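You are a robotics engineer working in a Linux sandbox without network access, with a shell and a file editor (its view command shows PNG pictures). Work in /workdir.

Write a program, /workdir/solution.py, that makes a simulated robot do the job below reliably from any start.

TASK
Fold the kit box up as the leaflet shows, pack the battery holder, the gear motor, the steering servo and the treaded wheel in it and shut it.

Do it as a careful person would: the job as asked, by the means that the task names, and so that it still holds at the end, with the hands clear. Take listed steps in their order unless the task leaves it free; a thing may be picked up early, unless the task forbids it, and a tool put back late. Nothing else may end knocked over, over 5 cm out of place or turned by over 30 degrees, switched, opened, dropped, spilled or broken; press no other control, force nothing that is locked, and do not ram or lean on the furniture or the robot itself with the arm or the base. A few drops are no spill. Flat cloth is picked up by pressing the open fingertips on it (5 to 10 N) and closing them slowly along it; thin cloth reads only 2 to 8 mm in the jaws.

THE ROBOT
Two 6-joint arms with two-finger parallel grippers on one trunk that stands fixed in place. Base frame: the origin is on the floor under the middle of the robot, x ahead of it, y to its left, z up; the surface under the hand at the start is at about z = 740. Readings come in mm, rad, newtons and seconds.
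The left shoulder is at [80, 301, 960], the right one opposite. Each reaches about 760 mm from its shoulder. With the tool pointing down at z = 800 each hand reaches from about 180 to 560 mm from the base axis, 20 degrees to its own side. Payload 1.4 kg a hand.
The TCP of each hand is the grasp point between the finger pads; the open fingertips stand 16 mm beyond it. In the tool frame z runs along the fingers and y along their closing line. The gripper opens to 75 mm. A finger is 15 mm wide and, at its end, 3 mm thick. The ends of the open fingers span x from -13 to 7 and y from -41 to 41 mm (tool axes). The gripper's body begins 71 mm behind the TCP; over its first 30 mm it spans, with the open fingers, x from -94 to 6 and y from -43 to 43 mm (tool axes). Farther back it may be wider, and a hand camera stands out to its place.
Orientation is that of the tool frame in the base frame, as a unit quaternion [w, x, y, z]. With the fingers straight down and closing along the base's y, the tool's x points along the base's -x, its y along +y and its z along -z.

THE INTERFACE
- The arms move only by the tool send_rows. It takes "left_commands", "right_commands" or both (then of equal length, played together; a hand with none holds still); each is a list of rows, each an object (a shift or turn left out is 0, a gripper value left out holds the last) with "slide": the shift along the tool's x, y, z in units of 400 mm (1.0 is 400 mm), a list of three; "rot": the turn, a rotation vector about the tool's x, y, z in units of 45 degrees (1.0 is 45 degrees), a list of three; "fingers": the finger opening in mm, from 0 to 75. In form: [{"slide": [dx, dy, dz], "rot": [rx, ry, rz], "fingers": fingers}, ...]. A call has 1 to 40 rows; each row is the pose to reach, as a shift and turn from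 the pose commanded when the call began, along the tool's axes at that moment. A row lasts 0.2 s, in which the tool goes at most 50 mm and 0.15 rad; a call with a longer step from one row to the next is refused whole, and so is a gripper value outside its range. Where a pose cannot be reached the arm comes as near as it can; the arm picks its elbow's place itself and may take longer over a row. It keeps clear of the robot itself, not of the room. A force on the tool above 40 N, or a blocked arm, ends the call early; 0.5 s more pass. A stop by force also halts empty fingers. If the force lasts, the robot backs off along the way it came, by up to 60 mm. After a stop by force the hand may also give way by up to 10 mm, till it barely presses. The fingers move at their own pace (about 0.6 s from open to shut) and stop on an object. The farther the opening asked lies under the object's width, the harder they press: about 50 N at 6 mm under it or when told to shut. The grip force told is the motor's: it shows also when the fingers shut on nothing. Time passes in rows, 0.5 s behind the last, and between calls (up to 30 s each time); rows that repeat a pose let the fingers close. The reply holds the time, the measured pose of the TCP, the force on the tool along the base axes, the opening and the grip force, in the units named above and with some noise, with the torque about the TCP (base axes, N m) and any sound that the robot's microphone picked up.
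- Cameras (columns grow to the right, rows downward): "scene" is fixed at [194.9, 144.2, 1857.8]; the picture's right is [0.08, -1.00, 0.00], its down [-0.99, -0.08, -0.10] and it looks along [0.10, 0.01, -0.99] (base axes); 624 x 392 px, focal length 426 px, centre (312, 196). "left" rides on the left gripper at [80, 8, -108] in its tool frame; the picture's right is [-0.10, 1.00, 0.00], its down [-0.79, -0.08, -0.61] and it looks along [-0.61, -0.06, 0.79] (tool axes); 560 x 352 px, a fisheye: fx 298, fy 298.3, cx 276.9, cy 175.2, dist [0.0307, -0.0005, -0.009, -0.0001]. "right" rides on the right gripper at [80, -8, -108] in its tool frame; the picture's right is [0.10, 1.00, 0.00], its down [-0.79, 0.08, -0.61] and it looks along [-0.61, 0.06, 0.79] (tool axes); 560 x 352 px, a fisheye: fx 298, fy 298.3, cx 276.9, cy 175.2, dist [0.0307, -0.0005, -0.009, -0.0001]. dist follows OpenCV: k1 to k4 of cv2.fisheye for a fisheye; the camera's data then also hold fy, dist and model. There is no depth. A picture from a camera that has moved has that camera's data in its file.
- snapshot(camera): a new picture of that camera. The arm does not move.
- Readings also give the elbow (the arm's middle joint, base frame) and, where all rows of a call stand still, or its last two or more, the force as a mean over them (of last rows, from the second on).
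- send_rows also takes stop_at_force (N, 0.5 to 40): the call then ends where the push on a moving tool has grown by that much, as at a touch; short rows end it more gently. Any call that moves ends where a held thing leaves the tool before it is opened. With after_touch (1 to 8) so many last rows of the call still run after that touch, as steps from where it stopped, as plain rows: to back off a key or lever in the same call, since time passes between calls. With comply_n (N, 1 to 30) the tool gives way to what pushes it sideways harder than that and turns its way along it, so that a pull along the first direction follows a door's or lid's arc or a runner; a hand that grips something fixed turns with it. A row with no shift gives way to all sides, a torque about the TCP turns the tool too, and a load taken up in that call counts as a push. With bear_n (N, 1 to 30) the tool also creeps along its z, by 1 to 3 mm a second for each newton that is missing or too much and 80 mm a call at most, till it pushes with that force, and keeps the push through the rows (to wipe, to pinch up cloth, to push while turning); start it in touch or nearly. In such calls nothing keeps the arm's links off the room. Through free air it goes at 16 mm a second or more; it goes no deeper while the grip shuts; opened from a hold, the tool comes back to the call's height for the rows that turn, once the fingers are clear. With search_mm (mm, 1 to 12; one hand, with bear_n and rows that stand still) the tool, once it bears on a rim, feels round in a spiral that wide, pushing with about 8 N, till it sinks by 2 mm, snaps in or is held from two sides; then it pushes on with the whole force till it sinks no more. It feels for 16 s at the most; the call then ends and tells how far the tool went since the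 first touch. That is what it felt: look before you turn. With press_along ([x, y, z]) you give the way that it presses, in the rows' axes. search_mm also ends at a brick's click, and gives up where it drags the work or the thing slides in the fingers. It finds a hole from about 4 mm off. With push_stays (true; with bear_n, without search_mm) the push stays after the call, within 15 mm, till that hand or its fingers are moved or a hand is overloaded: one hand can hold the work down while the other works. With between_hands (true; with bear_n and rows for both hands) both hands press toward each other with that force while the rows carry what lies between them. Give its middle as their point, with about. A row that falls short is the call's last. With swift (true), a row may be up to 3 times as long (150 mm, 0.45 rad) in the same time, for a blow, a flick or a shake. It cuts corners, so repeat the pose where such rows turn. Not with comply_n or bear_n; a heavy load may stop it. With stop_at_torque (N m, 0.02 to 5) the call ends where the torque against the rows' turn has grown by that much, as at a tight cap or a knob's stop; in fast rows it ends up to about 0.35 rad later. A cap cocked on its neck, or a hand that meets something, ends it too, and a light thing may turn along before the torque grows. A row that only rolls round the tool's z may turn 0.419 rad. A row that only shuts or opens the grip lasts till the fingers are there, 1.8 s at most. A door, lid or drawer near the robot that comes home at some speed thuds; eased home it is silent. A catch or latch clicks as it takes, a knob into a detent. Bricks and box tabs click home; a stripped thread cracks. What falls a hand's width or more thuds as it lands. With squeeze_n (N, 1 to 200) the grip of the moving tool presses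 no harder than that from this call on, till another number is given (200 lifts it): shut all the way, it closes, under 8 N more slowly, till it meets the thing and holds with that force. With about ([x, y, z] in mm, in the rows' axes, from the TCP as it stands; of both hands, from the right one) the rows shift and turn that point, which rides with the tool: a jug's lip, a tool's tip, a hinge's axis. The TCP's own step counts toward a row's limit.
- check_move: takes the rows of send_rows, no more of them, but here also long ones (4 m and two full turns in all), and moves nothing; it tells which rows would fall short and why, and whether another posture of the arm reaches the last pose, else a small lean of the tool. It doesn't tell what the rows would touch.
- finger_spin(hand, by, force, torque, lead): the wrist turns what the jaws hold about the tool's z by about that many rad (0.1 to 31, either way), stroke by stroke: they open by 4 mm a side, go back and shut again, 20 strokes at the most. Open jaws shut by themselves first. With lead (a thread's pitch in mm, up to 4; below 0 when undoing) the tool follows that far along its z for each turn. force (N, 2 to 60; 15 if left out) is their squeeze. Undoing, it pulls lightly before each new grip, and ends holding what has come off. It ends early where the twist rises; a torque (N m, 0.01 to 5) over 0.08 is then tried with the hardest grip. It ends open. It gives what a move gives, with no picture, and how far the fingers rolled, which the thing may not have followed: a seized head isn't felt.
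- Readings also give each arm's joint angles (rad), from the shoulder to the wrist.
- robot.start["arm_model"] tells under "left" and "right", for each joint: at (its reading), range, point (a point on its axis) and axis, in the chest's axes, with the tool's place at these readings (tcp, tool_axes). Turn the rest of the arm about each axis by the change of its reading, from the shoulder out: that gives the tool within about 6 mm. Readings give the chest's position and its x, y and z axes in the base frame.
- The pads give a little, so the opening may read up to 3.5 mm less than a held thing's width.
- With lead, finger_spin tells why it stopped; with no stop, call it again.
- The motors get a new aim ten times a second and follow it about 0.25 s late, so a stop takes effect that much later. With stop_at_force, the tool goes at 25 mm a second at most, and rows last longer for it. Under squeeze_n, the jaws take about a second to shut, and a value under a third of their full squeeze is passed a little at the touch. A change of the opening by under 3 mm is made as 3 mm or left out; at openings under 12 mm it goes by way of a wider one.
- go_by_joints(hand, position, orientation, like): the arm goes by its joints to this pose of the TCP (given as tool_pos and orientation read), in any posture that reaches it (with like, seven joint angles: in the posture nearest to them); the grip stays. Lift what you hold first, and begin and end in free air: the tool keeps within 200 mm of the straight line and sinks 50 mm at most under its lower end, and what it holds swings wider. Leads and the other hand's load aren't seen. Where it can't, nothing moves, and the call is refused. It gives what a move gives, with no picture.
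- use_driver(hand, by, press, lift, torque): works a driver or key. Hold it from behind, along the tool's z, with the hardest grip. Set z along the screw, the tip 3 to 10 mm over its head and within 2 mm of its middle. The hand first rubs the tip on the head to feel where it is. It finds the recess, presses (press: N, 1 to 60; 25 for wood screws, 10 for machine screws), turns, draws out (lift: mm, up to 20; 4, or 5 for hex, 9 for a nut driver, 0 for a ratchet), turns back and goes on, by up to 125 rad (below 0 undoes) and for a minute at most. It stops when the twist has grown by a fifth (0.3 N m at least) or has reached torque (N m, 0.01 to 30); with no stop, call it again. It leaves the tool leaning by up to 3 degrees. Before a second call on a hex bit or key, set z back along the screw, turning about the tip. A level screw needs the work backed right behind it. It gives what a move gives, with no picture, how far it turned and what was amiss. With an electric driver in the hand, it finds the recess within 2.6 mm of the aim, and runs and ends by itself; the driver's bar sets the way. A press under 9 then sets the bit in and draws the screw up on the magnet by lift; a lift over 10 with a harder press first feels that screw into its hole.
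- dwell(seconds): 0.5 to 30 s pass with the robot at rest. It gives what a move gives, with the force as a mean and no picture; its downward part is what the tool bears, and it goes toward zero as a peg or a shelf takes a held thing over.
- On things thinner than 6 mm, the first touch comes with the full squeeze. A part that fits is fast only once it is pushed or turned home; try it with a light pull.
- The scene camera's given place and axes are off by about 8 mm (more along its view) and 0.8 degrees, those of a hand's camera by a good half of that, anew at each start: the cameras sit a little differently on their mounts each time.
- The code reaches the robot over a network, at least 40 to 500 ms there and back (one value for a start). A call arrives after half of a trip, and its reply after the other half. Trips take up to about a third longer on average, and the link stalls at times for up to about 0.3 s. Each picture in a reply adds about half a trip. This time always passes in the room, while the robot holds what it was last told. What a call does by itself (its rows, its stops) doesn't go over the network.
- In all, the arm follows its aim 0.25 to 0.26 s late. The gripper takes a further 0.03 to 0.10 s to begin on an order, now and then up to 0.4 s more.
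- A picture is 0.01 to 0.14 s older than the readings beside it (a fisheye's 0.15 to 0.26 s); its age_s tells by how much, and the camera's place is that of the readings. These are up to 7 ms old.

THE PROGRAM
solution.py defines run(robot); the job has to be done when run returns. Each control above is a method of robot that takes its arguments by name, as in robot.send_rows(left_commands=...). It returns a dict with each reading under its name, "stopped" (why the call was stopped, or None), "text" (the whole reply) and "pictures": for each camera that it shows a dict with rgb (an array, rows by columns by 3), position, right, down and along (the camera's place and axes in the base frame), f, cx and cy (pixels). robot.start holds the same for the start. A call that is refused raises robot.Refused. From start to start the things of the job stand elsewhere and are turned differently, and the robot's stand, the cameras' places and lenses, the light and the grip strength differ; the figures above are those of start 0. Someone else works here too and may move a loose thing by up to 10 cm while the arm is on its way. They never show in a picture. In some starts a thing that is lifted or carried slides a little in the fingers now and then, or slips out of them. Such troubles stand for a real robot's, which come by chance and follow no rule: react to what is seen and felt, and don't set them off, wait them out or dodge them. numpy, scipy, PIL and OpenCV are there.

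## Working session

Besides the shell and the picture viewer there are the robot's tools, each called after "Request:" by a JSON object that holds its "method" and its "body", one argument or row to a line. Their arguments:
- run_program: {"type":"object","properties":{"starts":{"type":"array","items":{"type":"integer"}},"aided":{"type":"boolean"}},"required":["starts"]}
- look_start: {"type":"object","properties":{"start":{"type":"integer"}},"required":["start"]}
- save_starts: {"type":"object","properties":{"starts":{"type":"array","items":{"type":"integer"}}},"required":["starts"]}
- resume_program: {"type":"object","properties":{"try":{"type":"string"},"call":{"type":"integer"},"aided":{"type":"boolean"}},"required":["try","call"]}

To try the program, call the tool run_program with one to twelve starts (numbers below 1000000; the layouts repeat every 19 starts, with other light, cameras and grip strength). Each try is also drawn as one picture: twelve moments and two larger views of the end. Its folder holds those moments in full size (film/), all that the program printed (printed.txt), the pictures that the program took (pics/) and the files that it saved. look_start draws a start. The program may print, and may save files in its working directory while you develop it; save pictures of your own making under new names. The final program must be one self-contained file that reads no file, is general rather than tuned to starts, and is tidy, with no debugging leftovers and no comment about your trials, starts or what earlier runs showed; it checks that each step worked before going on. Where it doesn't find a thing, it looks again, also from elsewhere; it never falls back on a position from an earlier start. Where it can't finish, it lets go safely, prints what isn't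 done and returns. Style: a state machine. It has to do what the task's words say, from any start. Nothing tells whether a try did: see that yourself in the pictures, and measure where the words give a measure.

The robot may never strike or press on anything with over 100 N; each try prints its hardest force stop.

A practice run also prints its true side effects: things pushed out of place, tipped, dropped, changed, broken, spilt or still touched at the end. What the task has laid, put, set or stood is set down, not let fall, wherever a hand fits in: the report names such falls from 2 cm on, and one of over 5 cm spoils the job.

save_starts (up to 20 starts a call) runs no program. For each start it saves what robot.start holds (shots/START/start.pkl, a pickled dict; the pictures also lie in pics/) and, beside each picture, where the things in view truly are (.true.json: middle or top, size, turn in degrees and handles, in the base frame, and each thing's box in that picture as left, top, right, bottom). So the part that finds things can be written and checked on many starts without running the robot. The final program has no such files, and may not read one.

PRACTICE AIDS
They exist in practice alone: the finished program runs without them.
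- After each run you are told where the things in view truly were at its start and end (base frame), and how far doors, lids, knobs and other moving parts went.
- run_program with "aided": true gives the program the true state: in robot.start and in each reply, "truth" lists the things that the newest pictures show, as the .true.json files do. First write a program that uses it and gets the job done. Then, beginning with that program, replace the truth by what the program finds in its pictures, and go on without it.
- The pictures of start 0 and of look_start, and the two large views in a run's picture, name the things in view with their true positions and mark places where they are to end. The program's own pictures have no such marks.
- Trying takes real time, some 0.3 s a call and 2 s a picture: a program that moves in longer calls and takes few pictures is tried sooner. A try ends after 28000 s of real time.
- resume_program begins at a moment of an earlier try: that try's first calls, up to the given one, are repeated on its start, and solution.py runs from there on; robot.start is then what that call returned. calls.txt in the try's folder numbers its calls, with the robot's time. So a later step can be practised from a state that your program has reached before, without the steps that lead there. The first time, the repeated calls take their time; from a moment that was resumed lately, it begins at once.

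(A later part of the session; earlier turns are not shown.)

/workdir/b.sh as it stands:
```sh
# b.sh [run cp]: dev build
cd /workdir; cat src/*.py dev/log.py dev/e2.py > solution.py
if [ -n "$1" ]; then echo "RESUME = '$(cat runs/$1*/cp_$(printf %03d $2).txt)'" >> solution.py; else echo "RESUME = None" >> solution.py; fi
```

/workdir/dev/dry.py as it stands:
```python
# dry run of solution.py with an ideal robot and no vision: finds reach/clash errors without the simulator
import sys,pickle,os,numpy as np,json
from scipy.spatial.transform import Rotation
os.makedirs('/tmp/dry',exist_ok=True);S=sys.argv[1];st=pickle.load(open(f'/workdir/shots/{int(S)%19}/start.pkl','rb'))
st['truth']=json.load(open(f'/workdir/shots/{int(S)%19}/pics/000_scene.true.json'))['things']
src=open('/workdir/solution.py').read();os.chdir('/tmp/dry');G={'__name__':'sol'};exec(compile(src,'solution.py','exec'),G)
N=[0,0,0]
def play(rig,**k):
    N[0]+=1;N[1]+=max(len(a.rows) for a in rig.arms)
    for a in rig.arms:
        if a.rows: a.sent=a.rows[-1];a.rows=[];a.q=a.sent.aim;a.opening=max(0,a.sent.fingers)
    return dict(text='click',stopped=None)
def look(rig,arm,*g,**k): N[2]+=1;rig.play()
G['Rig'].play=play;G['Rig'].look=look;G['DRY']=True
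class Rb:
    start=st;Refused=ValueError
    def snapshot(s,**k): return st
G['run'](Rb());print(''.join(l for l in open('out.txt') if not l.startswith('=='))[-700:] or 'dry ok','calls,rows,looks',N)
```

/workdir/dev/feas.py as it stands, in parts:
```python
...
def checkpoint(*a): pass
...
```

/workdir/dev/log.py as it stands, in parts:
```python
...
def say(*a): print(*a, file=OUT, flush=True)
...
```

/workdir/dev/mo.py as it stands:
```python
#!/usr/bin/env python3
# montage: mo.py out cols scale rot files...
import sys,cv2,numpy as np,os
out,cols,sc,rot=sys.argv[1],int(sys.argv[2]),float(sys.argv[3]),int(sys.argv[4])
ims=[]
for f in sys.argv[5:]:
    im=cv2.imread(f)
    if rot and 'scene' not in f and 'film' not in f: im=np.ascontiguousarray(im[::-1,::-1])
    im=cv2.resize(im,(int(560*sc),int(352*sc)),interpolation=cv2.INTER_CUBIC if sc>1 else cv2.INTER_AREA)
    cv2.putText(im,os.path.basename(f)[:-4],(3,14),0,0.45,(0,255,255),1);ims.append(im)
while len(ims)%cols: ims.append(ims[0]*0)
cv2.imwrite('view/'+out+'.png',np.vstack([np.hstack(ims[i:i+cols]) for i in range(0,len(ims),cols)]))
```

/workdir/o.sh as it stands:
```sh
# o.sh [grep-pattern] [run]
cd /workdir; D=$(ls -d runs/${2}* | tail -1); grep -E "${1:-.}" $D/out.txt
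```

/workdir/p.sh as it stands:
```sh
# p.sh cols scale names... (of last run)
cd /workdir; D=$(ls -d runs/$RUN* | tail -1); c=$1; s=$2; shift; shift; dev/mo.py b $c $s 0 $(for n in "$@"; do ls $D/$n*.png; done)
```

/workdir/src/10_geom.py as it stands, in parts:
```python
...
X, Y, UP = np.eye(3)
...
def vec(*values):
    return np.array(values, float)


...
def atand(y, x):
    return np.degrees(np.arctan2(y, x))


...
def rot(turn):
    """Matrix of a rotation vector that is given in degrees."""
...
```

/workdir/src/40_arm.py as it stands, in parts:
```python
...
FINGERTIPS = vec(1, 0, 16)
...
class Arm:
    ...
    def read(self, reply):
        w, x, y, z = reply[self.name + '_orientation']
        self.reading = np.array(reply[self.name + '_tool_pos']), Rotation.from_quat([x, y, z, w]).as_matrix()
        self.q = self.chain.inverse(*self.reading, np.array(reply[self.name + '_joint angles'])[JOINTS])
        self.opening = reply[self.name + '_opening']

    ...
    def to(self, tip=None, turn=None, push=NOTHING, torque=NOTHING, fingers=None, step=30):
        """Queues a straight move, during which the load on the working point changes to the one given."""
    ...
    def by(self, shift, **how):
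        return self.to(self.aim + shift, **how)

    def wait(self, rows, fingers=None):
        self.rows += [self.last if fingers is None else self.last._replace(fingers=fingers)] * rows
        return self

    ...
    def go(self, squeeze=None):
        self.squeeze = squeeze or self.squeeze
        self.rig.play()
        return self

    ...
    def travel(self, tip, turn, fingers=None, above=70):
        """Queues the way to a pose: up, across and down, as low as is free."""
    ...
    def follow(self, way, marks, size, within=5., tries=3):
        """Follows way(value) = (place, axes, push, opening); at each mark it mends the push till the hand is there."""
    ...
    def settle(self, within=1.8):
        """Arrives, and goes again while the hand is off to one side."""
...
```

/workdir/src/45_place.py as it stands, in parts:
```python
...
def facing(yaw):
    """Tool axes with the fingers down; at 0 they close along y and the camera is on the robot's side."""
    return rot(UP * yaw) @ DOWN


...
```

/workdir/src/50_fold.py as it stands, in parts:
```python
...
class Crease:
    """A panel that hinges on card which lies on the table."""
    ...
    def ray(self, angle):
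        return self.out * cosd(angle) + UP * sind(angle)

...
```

Request:
{"method": "resume_program", "body": {
  "try": "064_start3",
  "call": 277,
  "aided": true
}}

```text
start 3: the program ran to its end; ended at 715 s after 22 calls; force stops 0; side effects: none; picture: runs/065_start3/film.png
truly, at the start (base frame, mm): kit box middle [357.0, -132.0, 741.0], turned -9.0 degrees; battery holder middle [438.0, -417.0, 749.0], turned 53.0 degrees; kit box inside top [357.0, -130.0, 743.0], turned -9.0 degrees; gear motor middle [441.0, 262.0, 749.0], turned -70.0 degrees; steering servo middle [284.0, 199.0, 749.0], turned -140.0 degrees; treaded wheel middle [612.0, -343.0, 749.0], turned 178.0 degrees; kit box left lid wing middle [291.0, 91.0, 741.0], turned to 0.0 degrees (shut 90.0, open 0.0); kit box left back ear middle [265.0, -11.0, 741.0], turned to 0.0 degrees (shut 90.0, open 0.0); kit box lid middle [390.0, 72.0, 741.0], turned to 0.0 degrees (shut 90.0, open 0.0); kit box back wall middle [374.0, -27.0, 741.0], turned to -0.0 degrees (shut 90.0, open 0.0); kit box lid flap middle [405.0, 167.0, 741.0], turned to 0.0 degrees (shut 90.0, open 0.0); kit box left side middle [248.0, -114.0, 741.0], turned to 0.0 degrees (shut 90.0, open 0.0); kit box right lid wing middle [489.0, 59.0, 741.0], turned to 0.0 degrees (shut 90.0, open 0.0); kit box right back ear middle [483.0, -45.0, 741.0], turned to 0.0 degrees (shut 90.0, open 0.0); kit box right side middle [466.0, -149.0, 741.0], turned to 0.0 degrees (shut 90.0, open 0.0); kit box left front ear middle [231.0, -220.0, 741.0], turned to -0.0 degrees (shut 90.0, open 0.0)
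truly, at the end (base frame, mm): kit box middle [401.0, -80.0, 741.0], turned 7.0 degrees; battery holder middle [438.0, -417.0, 749.0], turned 53.0 degrees; gear motor middle [441.0, 262.0, 749.0], turned -70.0 degrees; steering servo middle [277.0, 205.0, 749.0], turned -129.0 degrees; treaded wheel middle [612.0, -343.0, 749.0], turned 178.0 degrees; kit box wall top middle [411.0, -158.0, 789.0], turned to 90.7 degrees (shut 90.0, open 0.0); kit box inner wall middle [411.0, -154.0, 766.0], turned to 88.4 degrees (shut 90.0, open 0.0); kit box front wall middle [412.0, -161.0, 766.0], turned to 89.4 degrees (shut 90.0, open 0.0); kit box left side middle [315.0, -91.0, 766.0], turned to 89.2 degrees (shut 90.0, open 0.0); kit box right side middle [488.0, -69.0, 766.0], turned to 89.2 degrees (shut 90.0, open 0.0); kit box left back ear middle [332.0, -7.0, 766.0], turned to 84.7 degrees (shut 90.0, open 0.0); kit box right back ear middle [451.0, 8.0, 766.0], turned to 84.2 degrees (shut 90.0, open 0.0); kit box back wall middle [388.0, 25.0, 743.0], turned to 3.7 degrees (shut 90.0, open 0.0); kit box lid middle [377.0, 115.0, 782.0], turned to 25.6 degrees (shut 90.0, open 0.0); kit box left lid wing middle [299.0, 99.0, 799.0], turned to 99.2 degrees (shut 90.0, open 0.0); kit box right lid wing middle [457.0, 119.0, 800.0], turned to 95.7 degrees (shut 90.0, open 0.0)
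truly, parts that move: kit box left lid wing turns from 90 (shut) to 0 (open) degrees: 0 at the start, 0 to 99.3 on the way, 99.2 at the end; kit box left back ear turns from 90 (shut) to 0 (open) degrees: 0 at the start, 0 to 84.7 on the way, 84.7 at the end; kit box lid turns from 90 (shut) to 0 (open) degrees: 0 at the start, 0 to 69.5 on the way, 25.6 at the end; kit box back wall turns from 90 (shut) to 0 (open) degrees: -0 at the start, -0 to 3.7 on the way, 3.7 at the end; kit box lid flap turns from 90 (shut) to 0 (open) degrees: 0 at the start, 0 to 97.8 on the way, 90.9 at the end; kit box left side turns from 90 (shut) to 0 (open) degrees: 0 at the start, 0 to 89.2 on the way, 89.2 at the end; kit box right lid wing turns from 90 (shut) to 0 (open) degrees: 0 at the start, 0 to 95.7 on the way, 95.7 at the end; kit box right back ear turns from 90 (shut) to 0 (open) degrees: 0 at the start, 0 to 84.2 on the way, 84.2 at the end
```

```bash
cd /workdir; sh o.sh
```

```text
#278 r main 0,0,3 e0,-2,-2 r-1,0,0 F-2,1,-18 o0/38 
#279 l main 0,305,10 e2,1,0 r0,-1,-0 F2,0,-2 o0/42 
*280 l follow 0,218,105 e2,-5,4 r-1,0,0 F0,0,2 o0/42 lid=41
#281 l follow 0,218,105 e1,-2,3 r0,0,0 F0,0,1 o0/42 
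*282 l follow 0,113,168 e-3,8,-7 r2,1,0 F1,-3,-1 o0/42 lid=67
*283 l follow 0,113,168 e-2,2,-3 r1,0,0 F1,-1,0 o0/42 lid=70
*284 l follow 0,25,162 e2,-7,2 r-1,-1,-0 F2,-2,1 o0/42 back=4 lid=26
#285 l follow 0,25,162 e0,-4,1 r0,0,-0 F2,-3,1 o0/42 
     [3.6] [25.6] [90.9] [99.2] [95.7]
== CP 285 half
#286 r main 0,-110,75 e1,2,0 r0,0,-0 F4,-2,-1 o0/38 
#287 l follow 0,-16,134 e-1,-2,-3 r0,0,-0 F4,-3,0 o0/42 
#288 l follow 0,-37,100 e-1,3,-3 r1,0,0 F1,-2,-0 o0/42 
     [3.6] [25.6] [90.9] [99.2] [95.7]
== CP 288 nearly
#289 r main 0,-56,84 e-2,7,2 r2,0,0 F-3,1,1 o0/38 
     [3.6] [25.6] [90.9] [99.2] [95.7]
#290 l main 0,-45,74 e-1,2,-4 r1,0,0 F1,0,-0 o0/42 
#290 r main 0,-62,60 e-1,2,1 r1,0,0 F-1,0,-1 o0/38 
     [3.6] [25.6] [90.9] [99.2] [95.7]
#291 r main 0,-122,60 e2,0,0 r0,0,-0 F3,0,-0 o0/38 
#292 l follow 0,-47,51 e-3,6,-8 r2,1,0 F0,0,-1 o0/42 
#293 l follow 0,-47,51 e-1,3,-6 r1,0,0 F0,-1,-1 o0/42 
#294 l follow 0,-47,51 e1,0,-4 r0,0,0 F5,-4,-1 o0/42 
     [3.6] [25.6] [90.9] [99.2] [95.7]
#295 l main 0,-47,51 e-12,18,-37 r6,2,1 F-1,0,-1 o0/42 
    8 [3.6] [25.6] [90.9] [99.2] [95.7]
#296 l main 0,-47,51 e-16,24,-49 r8,2,0 F0,-2,-9 o0/42 
    18 [3.6] [25.6] [90.9] [99.2] [95.7]
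== CP 296 pressed
#297 l main 0,-47,57 e0,-1,-3 r1,0,-0 F1,-1,2 o0/42 
     [3.7] [25.6] [90.9] [99.2] [95.7]
#298 l main 0,-47,72 e0,-2,-2 r1,0,-0 F-1,0,2 o0/42 
     [3.7] [25.6] [90.9] [99.2] [95.7]
#299 l main 0,-47,72 e0,-2,-1 r0,0,-0 F0,1,1 o0/42 
     [3.7] [25.6] [90.9] [99.2] [95.7]
```

```bash
cd /workdir; ls runs/065*/film; grep -E "^28[0-5]" runs/065*/calls.txt; dev/mo.py b 3 0.8 0 $(ls runs/065*/film/* | head -6)
```

```text
00_644s.png
01_644s.png
02_678s.png
03_678s.png
04_678s.png
05_678s.png
06_715s.png
07_715s.png
08_715s.png
09_715s.png
10_715s.png
11_715s.png
280 680.5 s send_rows
281 681.3 s send_rows
282 683.3 s send_rows
283 684.1 s send_rows
284 686.0 s send_rows
285 686.8 s send_rows
```

View /workdir/view/b.png

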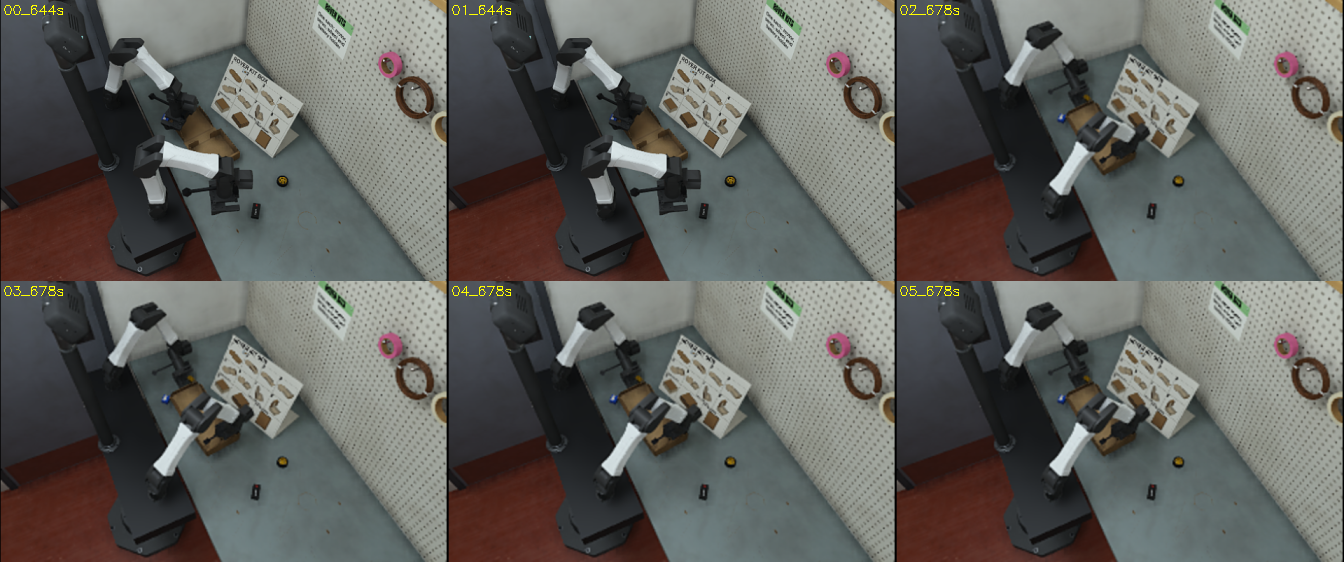

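```bash
cd /workdir; cp dev/e2.py dev/e_lid.py; cat > dev/e2.py <<'E'
def main(robot, rig):
    for c in 'scene', 'right', 'left':
        r = robot.snapshot(camera=c); im = r['pictures'][c]['rgb'][..., ::-1]
        cv2.imwrite('a' + c + '.png', im if c == 'scene' else im[::-1, ::-1])
        say(c, [(t['name'][8:], t.get('now', t.get('tilt'))) for t in r['truth'] if t['name'].startswith('kit')])
E
cp dev/e2.py dev/e_snap.py; sh b.sh 064 277
```

```text
(no output)
```

Request:
{"method": "resume_program", "body": {
  "try": "065_start3",
  "call": 283,
  "aided": true
}}

```text
start 3: the program ran to its end; ended at 685 s after 3 calls; force stops 0; side effects: kit box is still touched; kit box lid is still touched; picture: runs/066_start3/film.png
truly, at the start (base frame, mm): kit box middle [357.0, -132.0, 741.0], turned -9.0 degrees; battery holder middle [438.0, -417.0, 749.0], turned 53.0 degrees; kit box inside top [357.0, -130.0, 743.0], turned -9.0 degrees; gear motor middle [441.0, 262.0, 749.0], turned -70.0 degrees; steering servo middle [284.0, 199.0, 749.0], turned -140.0 degrees; treaded wheel middle [612.0, -343.0, 749.0], turned 178.0 degrees; kit box left lid wing middle [291.0, 91.0, 741.0], turned to 0.0 degrees (shut 90.0, open 0.0); kit box left back ear middle [265.0, -11.0, 741.0], turned to 0.0 degrees (shut 90.0, open 0.0); kit box lid middle [390.0, 72.0, 741.0], turned to 0.0 degrees (shut 90.0, open 0.0); kit box back wall middle [374.0, -27.0, 741.0], turned to -0.0 degrees (shut 90.0, open 0.0); kit box lid flap middle [405.0, 167.0, 741.0], turned to 0.0 degrees (shut 90.0, open 0.0); kit box left side middle [248.0, -114.0, 741.0], turned to 0.0 degrees (shut 90.0, open 0.0); kit box right lid wing middle [489.0,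 59.0, 741.0], turned to 0.0 degrees (shut 90.0, open 0.0); kit box right back ear middle [483.0, -45.0, 741.0], turned to 0.0 degrees (shut 90.0, open 0.0); kit box right side middle [466.0, -149.0, 741.0], turned to 0.0 degrees (shut 90.0, open 0.0); kit box left front ear middle [231.0, -220.0, 741.0], turned to -0.0 degrees (shut 90.0, open 0.0)
truly, at the end (base frame, mm): kit box middle [402.0, -79.0, 741.0], turned 7.0 degrees; battery holder middle [438.0, -417.0, 749.0], turned 53.0 degrees; kit box inside top [401.0, -78.0, 743.0], turned 7.0 degrees; gear motor middle [441.0, 262.0, 749.0], turned -70.0 degrees; steering servo middle [277.0, 205.0, 749.0], turned -129.0 degrees; treaded wheel middle [612.0, -343.0, 749.0], turned 178.0 degrees; kit box lid flap middle [389.0, 16.0, 912.0], turned to 90.9 degrees (shut 90.0, open 0.0); kit box inner wall middle [411.0, -154.0, 766.0], turned to 88.4 degrees (shut 90.0, open 0.0); kit box front wall middle [412.0, -161.0, 766.0], turned to 89.4 degrees (shut 90.0, open 0.0); kit box wall top middle [411.0, -157.0, 789.0], turned to 90.7 degrees (shut 90.0, open 0.0); kit box lid middle [386.0, 40.0, 838.0], turned to 69.5 degrees (shut 90.0, open 0.0); kit box right side middle [488.0, -68.0, 766.0], turned to 89.2 degrees (shut 90.0, open 0.0); kit box left side middle [315.0, -90.0, 766.0], turned to 89.2 degrees (shut 90.0, open 0.0); kit box left front ear middle [354.0, -165.0, 766.0], turned to 89.6 degrees (shut 90.0, open 0.0); kit box right back ear middle [451.0, 8.0, 766.0], turned to 84.2 degrees (shut 90.0, open 0.0); kit box left back ear middle [332.0, -7.0, 766.0], turned to 84.7 degrees (shut 90.0, open 0.0)
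truly, parts that move: kit box left lid wing turns from 90 (shut) to 0 (open) degrees: 0 at the start, 0 to 0 on the way, 0 at the end; kit box left back ear turns from 90 (shut) to 0 (open) degrees: 0 at the start, 0 to 84.7 on the way, 84.7 at the end; kit box lid turns from 90 (shut) to 0 (open) degrees: 0 at the start, 0 to 69.5 on the way, 69.5 at the end; kit box back wall turns from 90 (shut) to 0 (open) degrees: -0 at the start, -0 to -0 on the way, -0 at the end; kit box lid flap turns from 90 (shut) to 0 (open) degrees: 0 at the start, 0 to 90.9 on the way, 90.9 at the end; kit box left side turns from 90 (shut) to 0 (open) degrees: 0 at the start, 0 to 89.2 on the way, 89.2 at the end; kit box right lid wing turns from 90 (shut) to 0 (open) degrees: 0 at the start, 0 to 95.7 on the way, 95.7 at the end; kit box right back ear turns from 90 (shut) to 0 (open) degrees: 0 at the start, 0 to 84.2 on the way, 84.2 at the end
```

```bash
cd /workdir; sh o.sh; sh p.sh 2 1 aright aleft
```

```text
scene [('', 0), ('inside', None), ('lid flap', 90.9), ('inner wall', 88.4), ('front wall', 89.4), ('wall top', 90.7), ('lid', 69.5), ('right side', 89.2), ('right front ear', 89.6), ('left side', 89.2), ('left front ear', 89.6), ('right back ear', 84.2)]
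right [('', 0), ('inside', None), ('lid flap', 90.9), ('inner wall', 88.4), ('front wall', 89.4), ('wall top', 90.7), ('lid', 69.5), ('right side', 89.2), ('right front ear', 89.6), ('left side', 89.2), ('left front ear', 89.6), ('right back ear', 84.2)]
left [('', 0), ('inside', None), ('lid flap', 90.9), ('inner wall', 88.4), ('front wall', 89.4), ('wall top', 90.7), ('lid', 69.5), ('right side', 89.2), ('left side', 89.2), ('left front ear', 89.6), ('right back ear', 84.2), ('left back ear', 84.7)]
```

View /workdir/view/b.png

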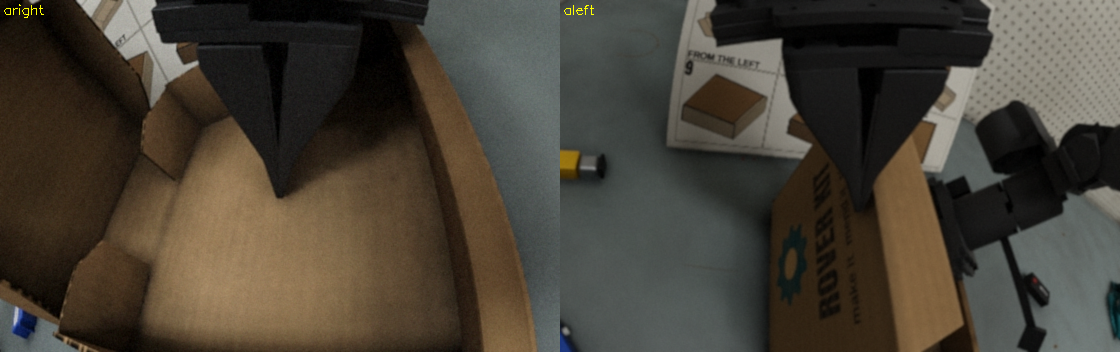

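```bash
cd /workdir
cat > dev/e2.py <<'E'
def st(tag=''):
    if 'DRY' in globals(): return
    T = {t['name']: t for t in DEV['reply']['truth']}; b = TRUE['box']; h = (np.array(T['kit box lid']['pivot']) - b[:3]) @ rot(UP * b[3])
    say('   ', tag, 'back~%.0f' % atand(h[2], h[1] - 81.6), *[TRUE[n] for n in ('back', 'lid', 'flap', 'wing-', 'wing+')])
PATH = np.array([(0, 11, 130, -52, 0), (15, 45, 125, -48, 1), (22, 56, 110, -48, 1), (35, 45, 50, -50, 2), (55, 32, 10, -50, 3), (93, 28, 8, -45, 5),
                 (50, 28, 8, -50, 0), (88, 35, 15, -45, 3), (90, 48, 45, -35, 3), (90, 62, 75, -28, 2), (90, 74, 95, -28, 1.5), (90, 86, 110, -28, 2), (90, 90, 112, -28, 2)])
def main(robot, rig):
    L, R = rig.arms; box = rig.box
    c = Crease(box, 'back', (0, 81.6), Y, 47.9, 0)
    def hand(u):
        back, lid, s, tilt, f = (np.interp(u, range(len(PATH)), k) for k in PATH.T)
        tip = c.hinge + c.ray(back) * 47.9 + c.ray(back + lid) * s + 2 * c.ray(back + lid - 90)
        tip = tip + (153 - s) * (c.ray(back + lid) - c.ray(max(back + lid, 103 + tilt)))
        return tip, rot(c.axis * tilt) @ c.turn, c.ray(back + lid + 70) * f, 0
    R.to().by(15 * UP).to(vec(0, 0, 14), rot(X * 30) @ facing(0)).by(-11 * UP, step=6).to(push=-22 * UP).go()
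    L.point = FINGERTIPS - 2 * Y
    tip, turn = hand(0)[:2]
    L.travel(tip + 40 * Y, turn, fingers=0, above=120).settle(3).to(tip)
    for u in range(6): L.follow(hand, [u, u + 1], .13); st()
    R.to().by(vec(0, -35, 60)).go()
    checkpoint(rig, 'back up')
    R.to(vec(0, -85, 68), rot(X * 40) @ facing(0), fingers=24).to(vec(0, -82, 48)).settle().to(vec(0, -74, 46), push=1 * Y).to(vec(0, -74, 34), step=4).to(push=vec(0, 3, -12)).go(); st()
    for u in range(6, 11): L.follow(hand, [u, u + 1], .2); st()
    checkpoint(rig, 'nearly')
    R.to().by(vec(0, -32, 38), step=8).go(); st()
    L.follow(hand, [11, 12], .3); st()
    for f in 8, 18:
        L.to(push=vec(0, -f * .3, -f)).wait(2).go(); st(f)
    checkpoint(rig, 'pressed')
    L.to().by(6 * UP, step=2).go(); st()
    L.by(15 * UP, step=3).wait(10).go(); st()
    L.wait(30).go(); st()
E
sh b.sh 064 277; python3 dev/dry.py 3 | tail -8
```

```text
dry ok calls,rows,looks [23, 197, 0]
```

Request:
{"method": "resume_program", "body": {
  "try": "064_start3",
  "call": 277,
  "aided": true
}}

```text
start 3: the program ran to its end; ended at 712 s after 22 calls; force stops 0; side effects: kit box front is still touched; kit box roll is still touched; kit box lid is still touched; kit box flap is still touched; picture: runs/067_start3/film.png
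truly, at the start (base frame, mm): kit box middle [357.0, -132.0, 741.0], turned -9.0 degrees; battery holder middle [438.0, -417.0, 749.0], turned 53.0 degrees; kit box inside top [357.0, -130.0, 743.0], turned -9.0 degrees; gear motor middle [441.0, 262.0, 749.0], turned -70.0 degrees; steering servo middle [284.0, 199.0, 749.0], turned -140.0 degrees; treaded wheel middle [612.0, -343.0, 749.0], turned 178.0 degrees; kit box left lid wing middle [291.0, 91.0, 741.0], turned to 0.0 degrees (shut 90.0, open 0.0); kit box left back ear middle [265.0, -11.0, 741.0], turned to 0.0 degrees (shut 90.0, open 0.0); kit box lid middle [390.0, 72.0, 741.0], turned to 0.0 degrees (shut 90.0, open 0.0); kit box back wall middle [374.0, -27.0, 741.0], turned to -0.0 degrees (shut 90.0, open 0.0); kit box lid flap middle [405.0, 167.0, 741.0], turned to 0.0 degrees (shut 90.0, open 0.0); kit box left side middle [248.0, -114.0, 741.0], turned to 0.0 degrees (shut 90.0, open 0.0); kit box right lid wing middle [489.0, 59.0, 741.0], turned to 0.0 degrees (shut 90.0, open 0.0); kit box right back ear middle [483.0, -45.0, 741.0], turned to 0.0 degrees (shut 90.0, open 0.0); kit box right side middle [466.0, -149.0, 741.0], turned to 0.0 degrees (shut 90.0, open 0.0); kit box left front ear middle [231.0, -220.0, 741.0], turned to -0.0 degrees (shut 90.0, open 0.0)
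truly, at the end (base frame, mm): kit box middle [403.0, -87.0, 741.0], turned 8.0 degrees; battery holder middle [438.0, -417.0, 749.0], turned 53.0 degrees; kit box inside top [403.0, -86.0, 743.0], turned 8.0 degrees; gear motor middle [441.0, 262.0, 749.0], turned -70.0 degrees; steering servo middle [277.0, 205.0, 749.0], turned -129.0 degrees; treaded wheel middle [612.0, -343.0, 749.0], turned 178.0 degrees; kit box lid middle [402.0, -75.0, 824.0], turned to 62.7 degrees (shut 90.0, open 0.0); kit box wall top middle [413.0, -164.0, 789.0], turned to 90.6 degrees (shut 90.0, open 0.0); kit box lid flap middle [411.0, -148.0, 839.0], turned to 101.0 degrees (shut 90.0, open 0.0); kit box front wall middle [414.0, -168.0, 766.0], turned to 90.5 degrees (shut 90.0, open 0.0); kit box inner wall middle [413.0, -161.0, 766.0], turned to 88.5 degrees (shut 90.0, open 0.0); kit box right front ear middle [470.0, -157.0, 766.0], turned to 90.4 degrees (shut 90.0, open 0.0); kit box left lid wing middle [325.0, -96.0, 809.0], turned to 99.2 degrees (shut 90.0, open 0.0); kit box back wall middle [393.0, -7.0, 766.0], turned to 90.8 degrees (shut 90.0, open 0.0); kit box right lid wing middle [483.0, -75.0, 809.0], turned to 94.2 degrees (shut 90.0, open 0.0); kit box left back ear middle [334.0, -20.0, 766.0], turned to 94.9 degrees (shut 90.0, open 0.0)
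truly, parts that move: kit box left lid wing turns from 90 (shut) to 0 (open) degrees: 0 at the start, 0 to 99.2 on the way, 99.2 at the end; kit box left back ear turns from 90 (shut) to 0 (open) degrees: 0 at the start, 0 to 105.1 on the way, 94.9 at the end; kit box lid turns from 90 (shut) to 0 (open) degrees: 0 at the start, 0 to 91.1 on the way, 62.7 at the end; kit box back wall turns from 90 (shut) to 0 (open) degrees: -0 at the start, -0 to 90.8 on the way, 90.8 at the end; kit box lid flap turns from 90 (shut) to 0 (open) degrees: 0 at the start, 0 to 101.1 on the way, 101 at the end; kit box left side turns from 90 (shut) to 0 (open) degrees: 0 at the start, 0 to 89.2 on the way, 89.2 at the end; kit box right lid wing turns from 90 (shut) to 0 (open) degrees: 0 at the start, 0 to 105 on the way, 94.2 at the end; kit box right back ear turns from 90 (shut) to 0 (open) degrees: 0 at the start, 0 to 109 on the way, 97 at the end
```

```bash
cd /workdir; sh o.sh
```

```text
#278 r main 0,0,3 e0,-3,-3 r-1,0,0 F1,0,-24 o0/38 
#279 l main 0,306,11 e2,1,-0 r1,0,-0 F2,0,-2 o0/42 
*280 l follow 0,192,121 e0,-2,2 r-1,0,0 F-1,-2,1 o0/42 lid=47
     back~13 [-0.] [46.6] [90.9] [99.3] [95.7]
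*281 l follow 0,151,127 e1,-1,2 r-1,0,-0 F2,-2,-0 o0/42 lid=64
     back~14 [-0.] [64.3] [90.9] [99.3] [95.7]
*282 l follow 0,131,78 e0,-1,3 r-1,0,-0 F-1,-2,-0 o0/42 back=13 lid=75
     back~14 [13.4] [74.6] [90.9] [99.2] [95.7]
*283 l follow 0,112,51 e2,2,6 r-1,0,0 F1,-8,-4 o0/42 back=17 be+=102 lid=91
*284 l follow 0,112,51 e1,3,1 r0,1,0 F1,-9,-4 o0/42 be+=104
     back~18 [17.2] [91.1] [90.9] [99.2] [95.7]
*285 l follow 0,77,57 e6,0,12 r-2,0,0 F2,-12,-7 o0/42 back=55 lid=84 w+=105
#286 l follow 0,77,57 e6,0,12 r-2,0,0 F0,-11,-9 o0/42 
#287 l follow 0,77,57 e5,-1,11 r-1,0,0 F0,-13,-11 o0/42 
     back~55 [54.9] [83.6] [90.9] [99.2] [105.]
*288 l follow 0,116,46 e0,0,4 r-1,0,-0 F2,-3,-1 o0/42 back=36 be+=94 be-=92 lid=70
     back~35 [35.5] [69.7] [90.9] [99.2] [105.]
*289 r main 0,-35,63 e1,1,-2 r0,0,-0 F0,0,3 o0/38 back=28 box=403,-91,742,8,0 lid=50 w+=96
== CP 289 back up
#290 r main 0,-82,48 e1,2,10 r1,0,-1 F1,1,-6 o24 
#291 r main 0,-82,48 e0,2,10 r1,0,-1 F2,0,-6 o24 
#292 r main 0,-82,48 e0,2,10 r1,0,-1 F0,2,-6 o24 
*293 r main 0,-74,34 e1,-3,21 r1,1,-2 F2,9,-25 o23 back=31 box=403,-87,741,8,0
     back~32 [31.1] [50.7] [90.9] [99.2] [95.7]
*294 l follow 0,77,63 e1,3,3 r0,0,0 F2,-6,-4 o0/41 back=65 be+=109 be-=105 lid=61
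     back~65 [64.8] [60.7] [90.9] [99.2] [95.7]
*295 l follow 0,49,81 e0,-1,-3 r0,0,0 F2,-3,-0 o0/42 back=80 be+=97 be-=91 flap=94
     back~80 [80.1] [59.5] [93.9] [99.2] [95.7]
*296 l follow 0,16,86 e-2,0,-3 r0,0,0 F2,-2,-1 o0/42 back=84 lid=68
     back~84 [84.] [68.3] [93.9] [99.2] [94.2]
*297 l follow 0,-9,78 e-2,16,5 r3,2,0 F3,-9,-5 o0/42 back=91 flap=101 lid=63
#298 l follow 0,-9,78 e-2,15,4 r3,2,1 F0,-9,-9 o0/42 
#299 l follow 0,-9,78 e-2,14,4 r3,2,1 F4,-14,-10 o0/42 
Traceback (most recent call last):
<run_path>.Trouble: the left hand is held up
```

```bash
cd /workdir
python3 - <<'E'
s=open('/workdir/dev/e2.py').read()
a=s.index("    R.to().by(15 * UP)"); b=s.index("    L.follow(hand, [11, 12]")
s=s[:a]+'''    box.origin[:2] += 1, -11; box.yaw += 1
    R.to(vec(0, -105, 68), rot(X * 45) @ facing(0)).to(vec(0, -98, 35)).to(vec(0, -86, 35), step=5).go()
    for u in range(6, 11): L.follow(hand, [u, u + 1], .2); st()
    checkpoint(rig, 'nearly')
'''+s[b:]
open('/workdir/dev/e2.py','w').write(s)
E
sh b.sh 067 289; python3 dev/dry.py 3 | tail -8
```

```text
dry ok calls,rows,looks [12, 102, 0]
```

Request:
{"method": "resume_program", "body": {
  "try": "067_start3",
  "call": 289,
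  "aided": true
}}

```text
start 3: the program ran to its end; ended at 726 s after 14 calls; force stops 0; side effects: kit box front is still touched; kit box lid is still touched; picture: runs/068_start3/film.png
truly, at the start (base frame, mm): kit box middle [357.0, -132.0, 741.0], turned -9.0 degrees; battery holder middle [438.0, -417.0, 749.0], turned 53.0 degrees; kit box inside top [357.0, -130.0, 743.0], turned -9.0 degrees; gear motor middle [441.0, 262.0, 749.0], turned -70.0 degrees; steering servo middle [284.0, 199.0, 749.0], turned -140.0 degrees; treaded wheel middle [612.0, -343.0, 749.0], turned 178.0 degrees; kit box left lid wing middle [291.0, 91.0, 741.0], turned to 0.0 degrees (shut 90.0, open 0.0); kit box left back ear middle [265.0, -11.0, 741.0], turned to 0.0 degrees (shut 90.0, open 0.0); kit box lid middle [390.0, 72.0, 741.0], turned to 0.0 degrees (shut 90.0, open 0.0); kit box back wall middle [374.0, -27.0, 741.0], turned to -0.0 degrees (shut 90.0, open 0.0); kit box lid flap middle [405.0, 167.0, 741.0], turned to 0.0 degrees (shut 90.0, open 0.0); kit box left side middle [248.0, -114.0, 741.0], turned to 0.0 degrees (shut 90.0, open 0.0); kit box right lid wing middle [489.0, 59.0, 741.0], turned to 0.0 degrees (shut 90.0, open 0.0); kit box right back ear middle [483.0, -45.0, 741.0], turned to 0.0 degrees (shut 90.0, open 0.0); kit box right side middle [466.0, -149.0, 741.0], turned to 0.0 degrees (shut 90.0, open 0.0); kit box left front ear middle [231.0, -220.0, 741.0], turned to -0.0 degrees (shut 90.0, open 0.0)
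truly, at the end (base frame, mm): kit box middle [402.0, -98.0, 742.0], turned 9.0 degrees; battery holder middle [438.0, -417.0, 749.0], turned 53.0 degrees; kit box inside top [402.0, -96.0, 743.0], turned 9.0 degrees; gear motor middle [441.0, 262.0, 749.0], turned -70.0 degrees; steering servo middle [277.0, 205.0, 749.0], turned -129.0 degrees; treaded wheel middle [612.0, -343.0, 749.0], turned 178.0 degrees; kit box wall top middle [414.0, -175.0, 789.0], turned to 90.7 degrees (shut 90.0, open 0.0); kit box front wall middle [415.0, -179.0, 766.0], turned to 89.4 degrees (shut 90.0, open 0.0); kit box lid middle [401.0, -90.0, 802.0], turned to 83.3 degrees (shut 90.0, open 0.0); kit box inner wall middle [414.0, -172.0, 766.0], turned to 88.5 degrees (shut 90.0, open 0.0); kit box lid flap middle [413.0, -166.0, 794.0], turned to 94.3 degrees (shut 90.0, open 0.0); kit box right front ear middle [471.0, -167.0, 766.0], turned to 89.6 degrees (shut 90.0, open 0.0); kit box right lid wing middle [482.0, -84.0, 784.0], turned to 93.9 degrees (shut 90.0, open 0.0); kit box left lid wing middle [324.0, -107.0, 784.0], turned to 99.0 degrees (shut 90.0, open 0.0); kit box right side middle [488.0, -85.0, 766.0], turned to 89.4 degrees (shut 90.0, open 0.0); kit box left side middle [317.0, -111.0, 766.0], turned to 89.4 degrees (shut 90.0, open 0.0)
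truly, parts that move: kit box left lid wing turns from 90 (shut) to 0 (open) degrees: 0 at the start, 0 to 99.2 on the way, 99 at the end; kit box left back ear turns from 90 (shut) to 0 (open) degrees: 0 at the start, 0 to 95 on the way, 91 at the end; kit box lid turns from 90 (shut) to 0 (open) degrees: 0 at the start, 0 to 92 on the way, 83.3 at the end; kit box back wall turns from 90 (shut) to 0 (open) degrees: -0 at the start, -0 to 86 on the way, 86 at the end; kit box lid flap turns from 90 (shut) to 0 (open) degrees: 0 at the start, 0 to 94.3 on the way, 94.3 at the end; kit box left side turns from 90 (shut) to 0 (open) degrees: 0 at the start, 0 to 89.4 on the way, 89.4 at the end; kit box right lid wing turns from 90 (shut) to 0 (open) degrees: 0 at the start, 0 to 105 on the way, 93.9 at the end; kit box right back ear turns from 90 (shut) to 0 (open) degrees: 0 at the start, 0 to 104.2 on the way, 94.6 at the end
```

```bash
cd /workdir; sh o.sh
```

```text
#290 r main 0,-86,35 e0,0,-0 r0,0,-0 F-3,1,2 o0/39 
*291 l follow 0,77,63 e1,2,0 r0,0,0 F1,-5,-3 o0/42 back=65 be+=96 be-=95 box=405,-102,741,8,0 lid=60
     back~65 [65.] [59.8] [90.9] [99.2] [95.7]
*292 l follow 0,49,81 e-1,0,-3 r0,0,0 F2,-4,-1 o0/42 back=78 be+=95 be-=91
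     back~77 [78.2] [58.8] [90.9] [99.2] [94.8]
*293 l follow 0,16,86 e-5,3,-5 r1,0,-0 F2,-3,-0 o0/42 back=84 box=402,-101,741,9,0 flap=94 lid=68 w+=94
*294 l follow 0,16,86 e2,-3,-0 r0,0,0 F2,-2,0 o0/41 box=404,-100,741,8,0
     back~84 [83.8] [67.5] [93.9] [99.1] [93.9]
*295 l follow 0,-9,78 e-1,2,-4 r0,0,0 F1,-2,-1 o0/41 back=86 lid=79
     back~87 [86.] [79.3] [93.9] [99.] [93.9]
*296 l follow 0,-28,59 e-1,4,-5 r1,0,0 F3,-4,-1 o0/42 lid=89
#297 l follow 0,-28,59 e0,-2,-3 r0,0,-0 F2,-3,-1 o0/42 
     back~91 [86.] [87.8] [94.] [99.] [93.9]
== CP 297 nearly
*298 l follow 0,-30,51 e0,0,-0 r0,0,0 F0,-1,-1 o0/42 lid=91
     back~90 [86.] [90.9] [94.] [99.] [93.9]
*299 l main 0,-30,51 e0,1,-5 r1,0,0 F-1,-1,-8 o0/42 box=403,-98,741,9,0
    8 back~91 [86.] [92.] [94.2] [99.] [93.9]
#300 l main 0,-30,51 e-1,1,-8 r1,0,0 F-3,-2,-18 o0/42 
    18 back~91 [86.] [92.] [94.3] [99.] [93.9]
== CP 300 pressed
*301 l main 0,-30,57 e1,-1,0 r0,0,0 F-1,1,-1 o0/42 lid=88
     back~89 [86.] [88.5] [94.3] [99.] [93.9]
*302 l main 0,-30,72 e0,1,-2 r0,0,0 F1,-1,0 o0/42 lid=84
     back~87 [86.] [83.7] [94.3] [99.] [93.9]
#303 l main 0,-30,72 e0,0,-1 r0,0,0 F-1,0,1 o0/42 
     back~87 [86.] [83.3] [94.3] [99.] [93.9]
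```

```bash
cd /workdir; cp dev/e2.py dev/e_lid.py
python3 - <<'E'
s=open('/workdir/dev/e2.py').read()
a=s.index("    box.origin[:2] +=")
s=s[:a]+'''    if 'DRY' not in globals():
        for i in range(6): robot.dwell(seconds=30)
    L.to().by(6 * UP, step=2).go(); st()
    for u in 10, 9, 8, 7, 6:
        L.to(*hand(u)[:2], step=5).wait(2).go(); st(u)
    L.by(50 * Y, step=5).go(); st()
    checkpoint(rig, 'open')
'''
open('/workdir/dev/e2.py','w').write(s)
E
sh b.sh 068 300; python3 dev/dry.py 3 | tail -8
```

```text
dry ok calls,rows,looks [7, 61, 0]
```

Request:
{"method": "resume_program", "body": {
  "try": "068_start3",
  "call": 300,
  "aided": true
}}

```text
start 3: the program ran to its end; ended at 915 s after 13 calls; force stops 0; side effects: none; picture: runs/069_start3/film.png
truly, at the start (base frame, mm): kit box middle [357.0, -132.0, 741.0], turned -9.0 degrees; battery holder middle [438.0, -417.0, 749.0], turned 53.0 degrees; kit box inside top [357.0, -130.0, 743.0], turned -9.0 degrees; gear motor middle [441.0, 262.0, 749.0], turned -70.0 degrees; steering servo middle [284.0, 199.0, 749.0], turned -140.0 degrees; treaded wheel middle [612.0, -343.0, 749.0], turned 178.0 degrees; kit box left lid wing middle [291.0, 91.0, 741.0], turned to 0.0 degrees (shut 90.0, open 0.0); kit box left back ear middle [265.0, -11.0, 741.0], turned to 0.0 degrees (shut 90.0, open 0.0); kit box lid middle [390.0, 72.0, 741.0], turned to 0.0 degrees (shut 90.0, open 0.0); kit box back wall middle [374.0, -27.0, 741.0], turned to -0.0 degrees (shut 90.0, open 0.0); kit box lid flap middle [405.0, 167.0, 741.0], turned to 0.0 degrees (shut 90.0, open 0.0); kit box left side middle [248.0, -114.0, 741.0], turned to 0.0 degrees (shut 90.0, open 0.0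); kit box right lid wing middle [489.0, 59.0, 741.0], turned to 0.0 degrees (shut 90.0, open 0.0); kit box right back ear middle [483.0, -45.0, 741.0], turned to 0.0 degrees (shut 90.0, open 0.0); kit box right side middle [466.0, -149.0, 741.0], turned to 0.0 degrees (shut 90.0, open 0.0); kit box left front ear middle [231.0, -220.0, 741.0], turned to -0.0 degrees (shut 90.0, open 0.0)
truly, at the end (base frame, mm): kit box middle [401.0, -96.0, 741.0], turned 9.0 degrees; battery holder middle [438.0, -417.0, 749.0], turned 53.0 degrees; gear motor middle [441.0, 262.0, 749.0], turned -70.0 degrees; steering servo middle [277.0, 205.0, 749.0], turned -129.0 degrees; treaded wheel middle [612.0, -343.0, 749.0], turned 178.0 degrees; kit box wall top middle [413.0, -174.0, 789.0], turned to 90.6 degrees (shut 90.0, open 0.0); kit box front wall middle [413.0, -177.0, 766.0], turned to 89.4 degrees (shut 90.0, open 0.0); kit box back wall middle [386.0, -1.0, 761.0], turned to 53.1 degrees (shut 90.0, open 0.0); kit box lid middle [388.0, -14.0, 852.0], turned to 57.7 degrees (shut 90.0, open 0.0); kit box right back ear middle [447.0, -9.0, 766.0], turned to 89.3 degrees (shut 90.0, open 0.0); kit box left back ear middle [329.0, -27.0, 766.0], turned to 87.9 degrees (shut 90.0, open 0.0); kit box right side middle [486.0, -83.0, 766.0], turned to 89.5 degrees (shut 90.0, open 0.0); kit box left side middle [315.0, -109.0, 766.0], turned to 89.5 degrees (shut 90.0, open 0.0); kit box right lid wing middle [471.0, -19.0, 848.0], turned to 91.1 degrees (shut 90.0, open 0.0); kit box left lid wing middle [312.0, -44.0, 848.0], turned to 98.9 degrees (shut 90.0, open 0.0); kit box lid flap middle [395.0, -58.0, 914.0], turned to 97.7 degrees (shut 90.0, open 0.0)
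truly, parts that move: kit box left lid wing turns from 90 (shut) to 0 (open) degrees: 0 at the start, 0 to 99.2 on the way, 98.9 at the end; kit box left back ear turns from 90 (shut) to 0 (open) degrees: 0 at the start, 0 to 95 on the way, 87.9 at the end; kit box lid turns from 90 (shut) to 0 (open) degrees: 0 at the start, 0 to 92.4 on the way, 57.7 at the end; kit box back wall turns from 90 (shut) to 0 (open) degrees: -0 at the start, -0 to 90.5 on the way, 53.1 at the end; kit box lid flap turns from 90 (shut) to 0 (open) degrees: 0 at the start, 0 to 103.9 on the way, 97.7 at the end; kit box left side turns from 90 (shut) to 0 (open) degrees: 0 at the start, 0 to 89.5 on the way, 89.5 at the end; kit box right lid wing turns from 90 (shut) to 0 (open) degrees: 0 at the start, 0 to 95.7 on the way, 91.1 at the end; kit box right back ear turns from 90 (shut) to 0 (open) degrees: 0 at the start, 0 to 96.5 on the way, 89.3 at the end
```

```bash
cd /workdir; sh o.sh
```

```text
*307 l main 0,-30,57 e1,0,0 r0,0,0 F-3,2,1 o0/42 flap=98 lid=89 w+=91
     back~90 [86.] [88.7] [97.7] [98.9] [91.1]
*308 l main 0,-9,78 e-2,-2,1 r0,0,-0 F-1,2,0 o0/42 box=401,-97,741,9,0 lid=79
    10 back~86 [85.9] [78.7] [97.7] [98.9] [91.1]
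*309 l main 0,16,86 e-2,-2,0 r0,0,-0 F-1,2,-0 o0/42 back=84 be+=90 lid=69
    9 back~83 [84.] [68.6] [97.7] [98.9] [91.1]
*310 l main 0,49,81 e0,-1,1 r0,0,-0 F-2,2,1 o0/42 back=81 be-=89 box=401,-95,742,9,0 lid=60
    8 back~81 [80.6] [60.5] [97.7] [98.9] [91.1]
*311 l main 0,77,63 e1,-2,5 r-1,0,-0 F0,0,-3 o0/42 back=74 lid=58
    7 back~75 [74.3] [58.2] [97.7] [98.9] [91.1]
*312 l main 0,116,46 e-1,0,-1 r0,0,-0 F1,1,-0 o0/42 back=53
    6 back~54 [53.1] [57.7] [97.7] [98.9] [91.1]
#313 l main 0,166,46 e-1,1,-1 r0,0,0 F-1,0,0 o0/42 
     back~54 [53.1] [57.7] [97.7] [98.9] [91.1]
== CP 313 open
```

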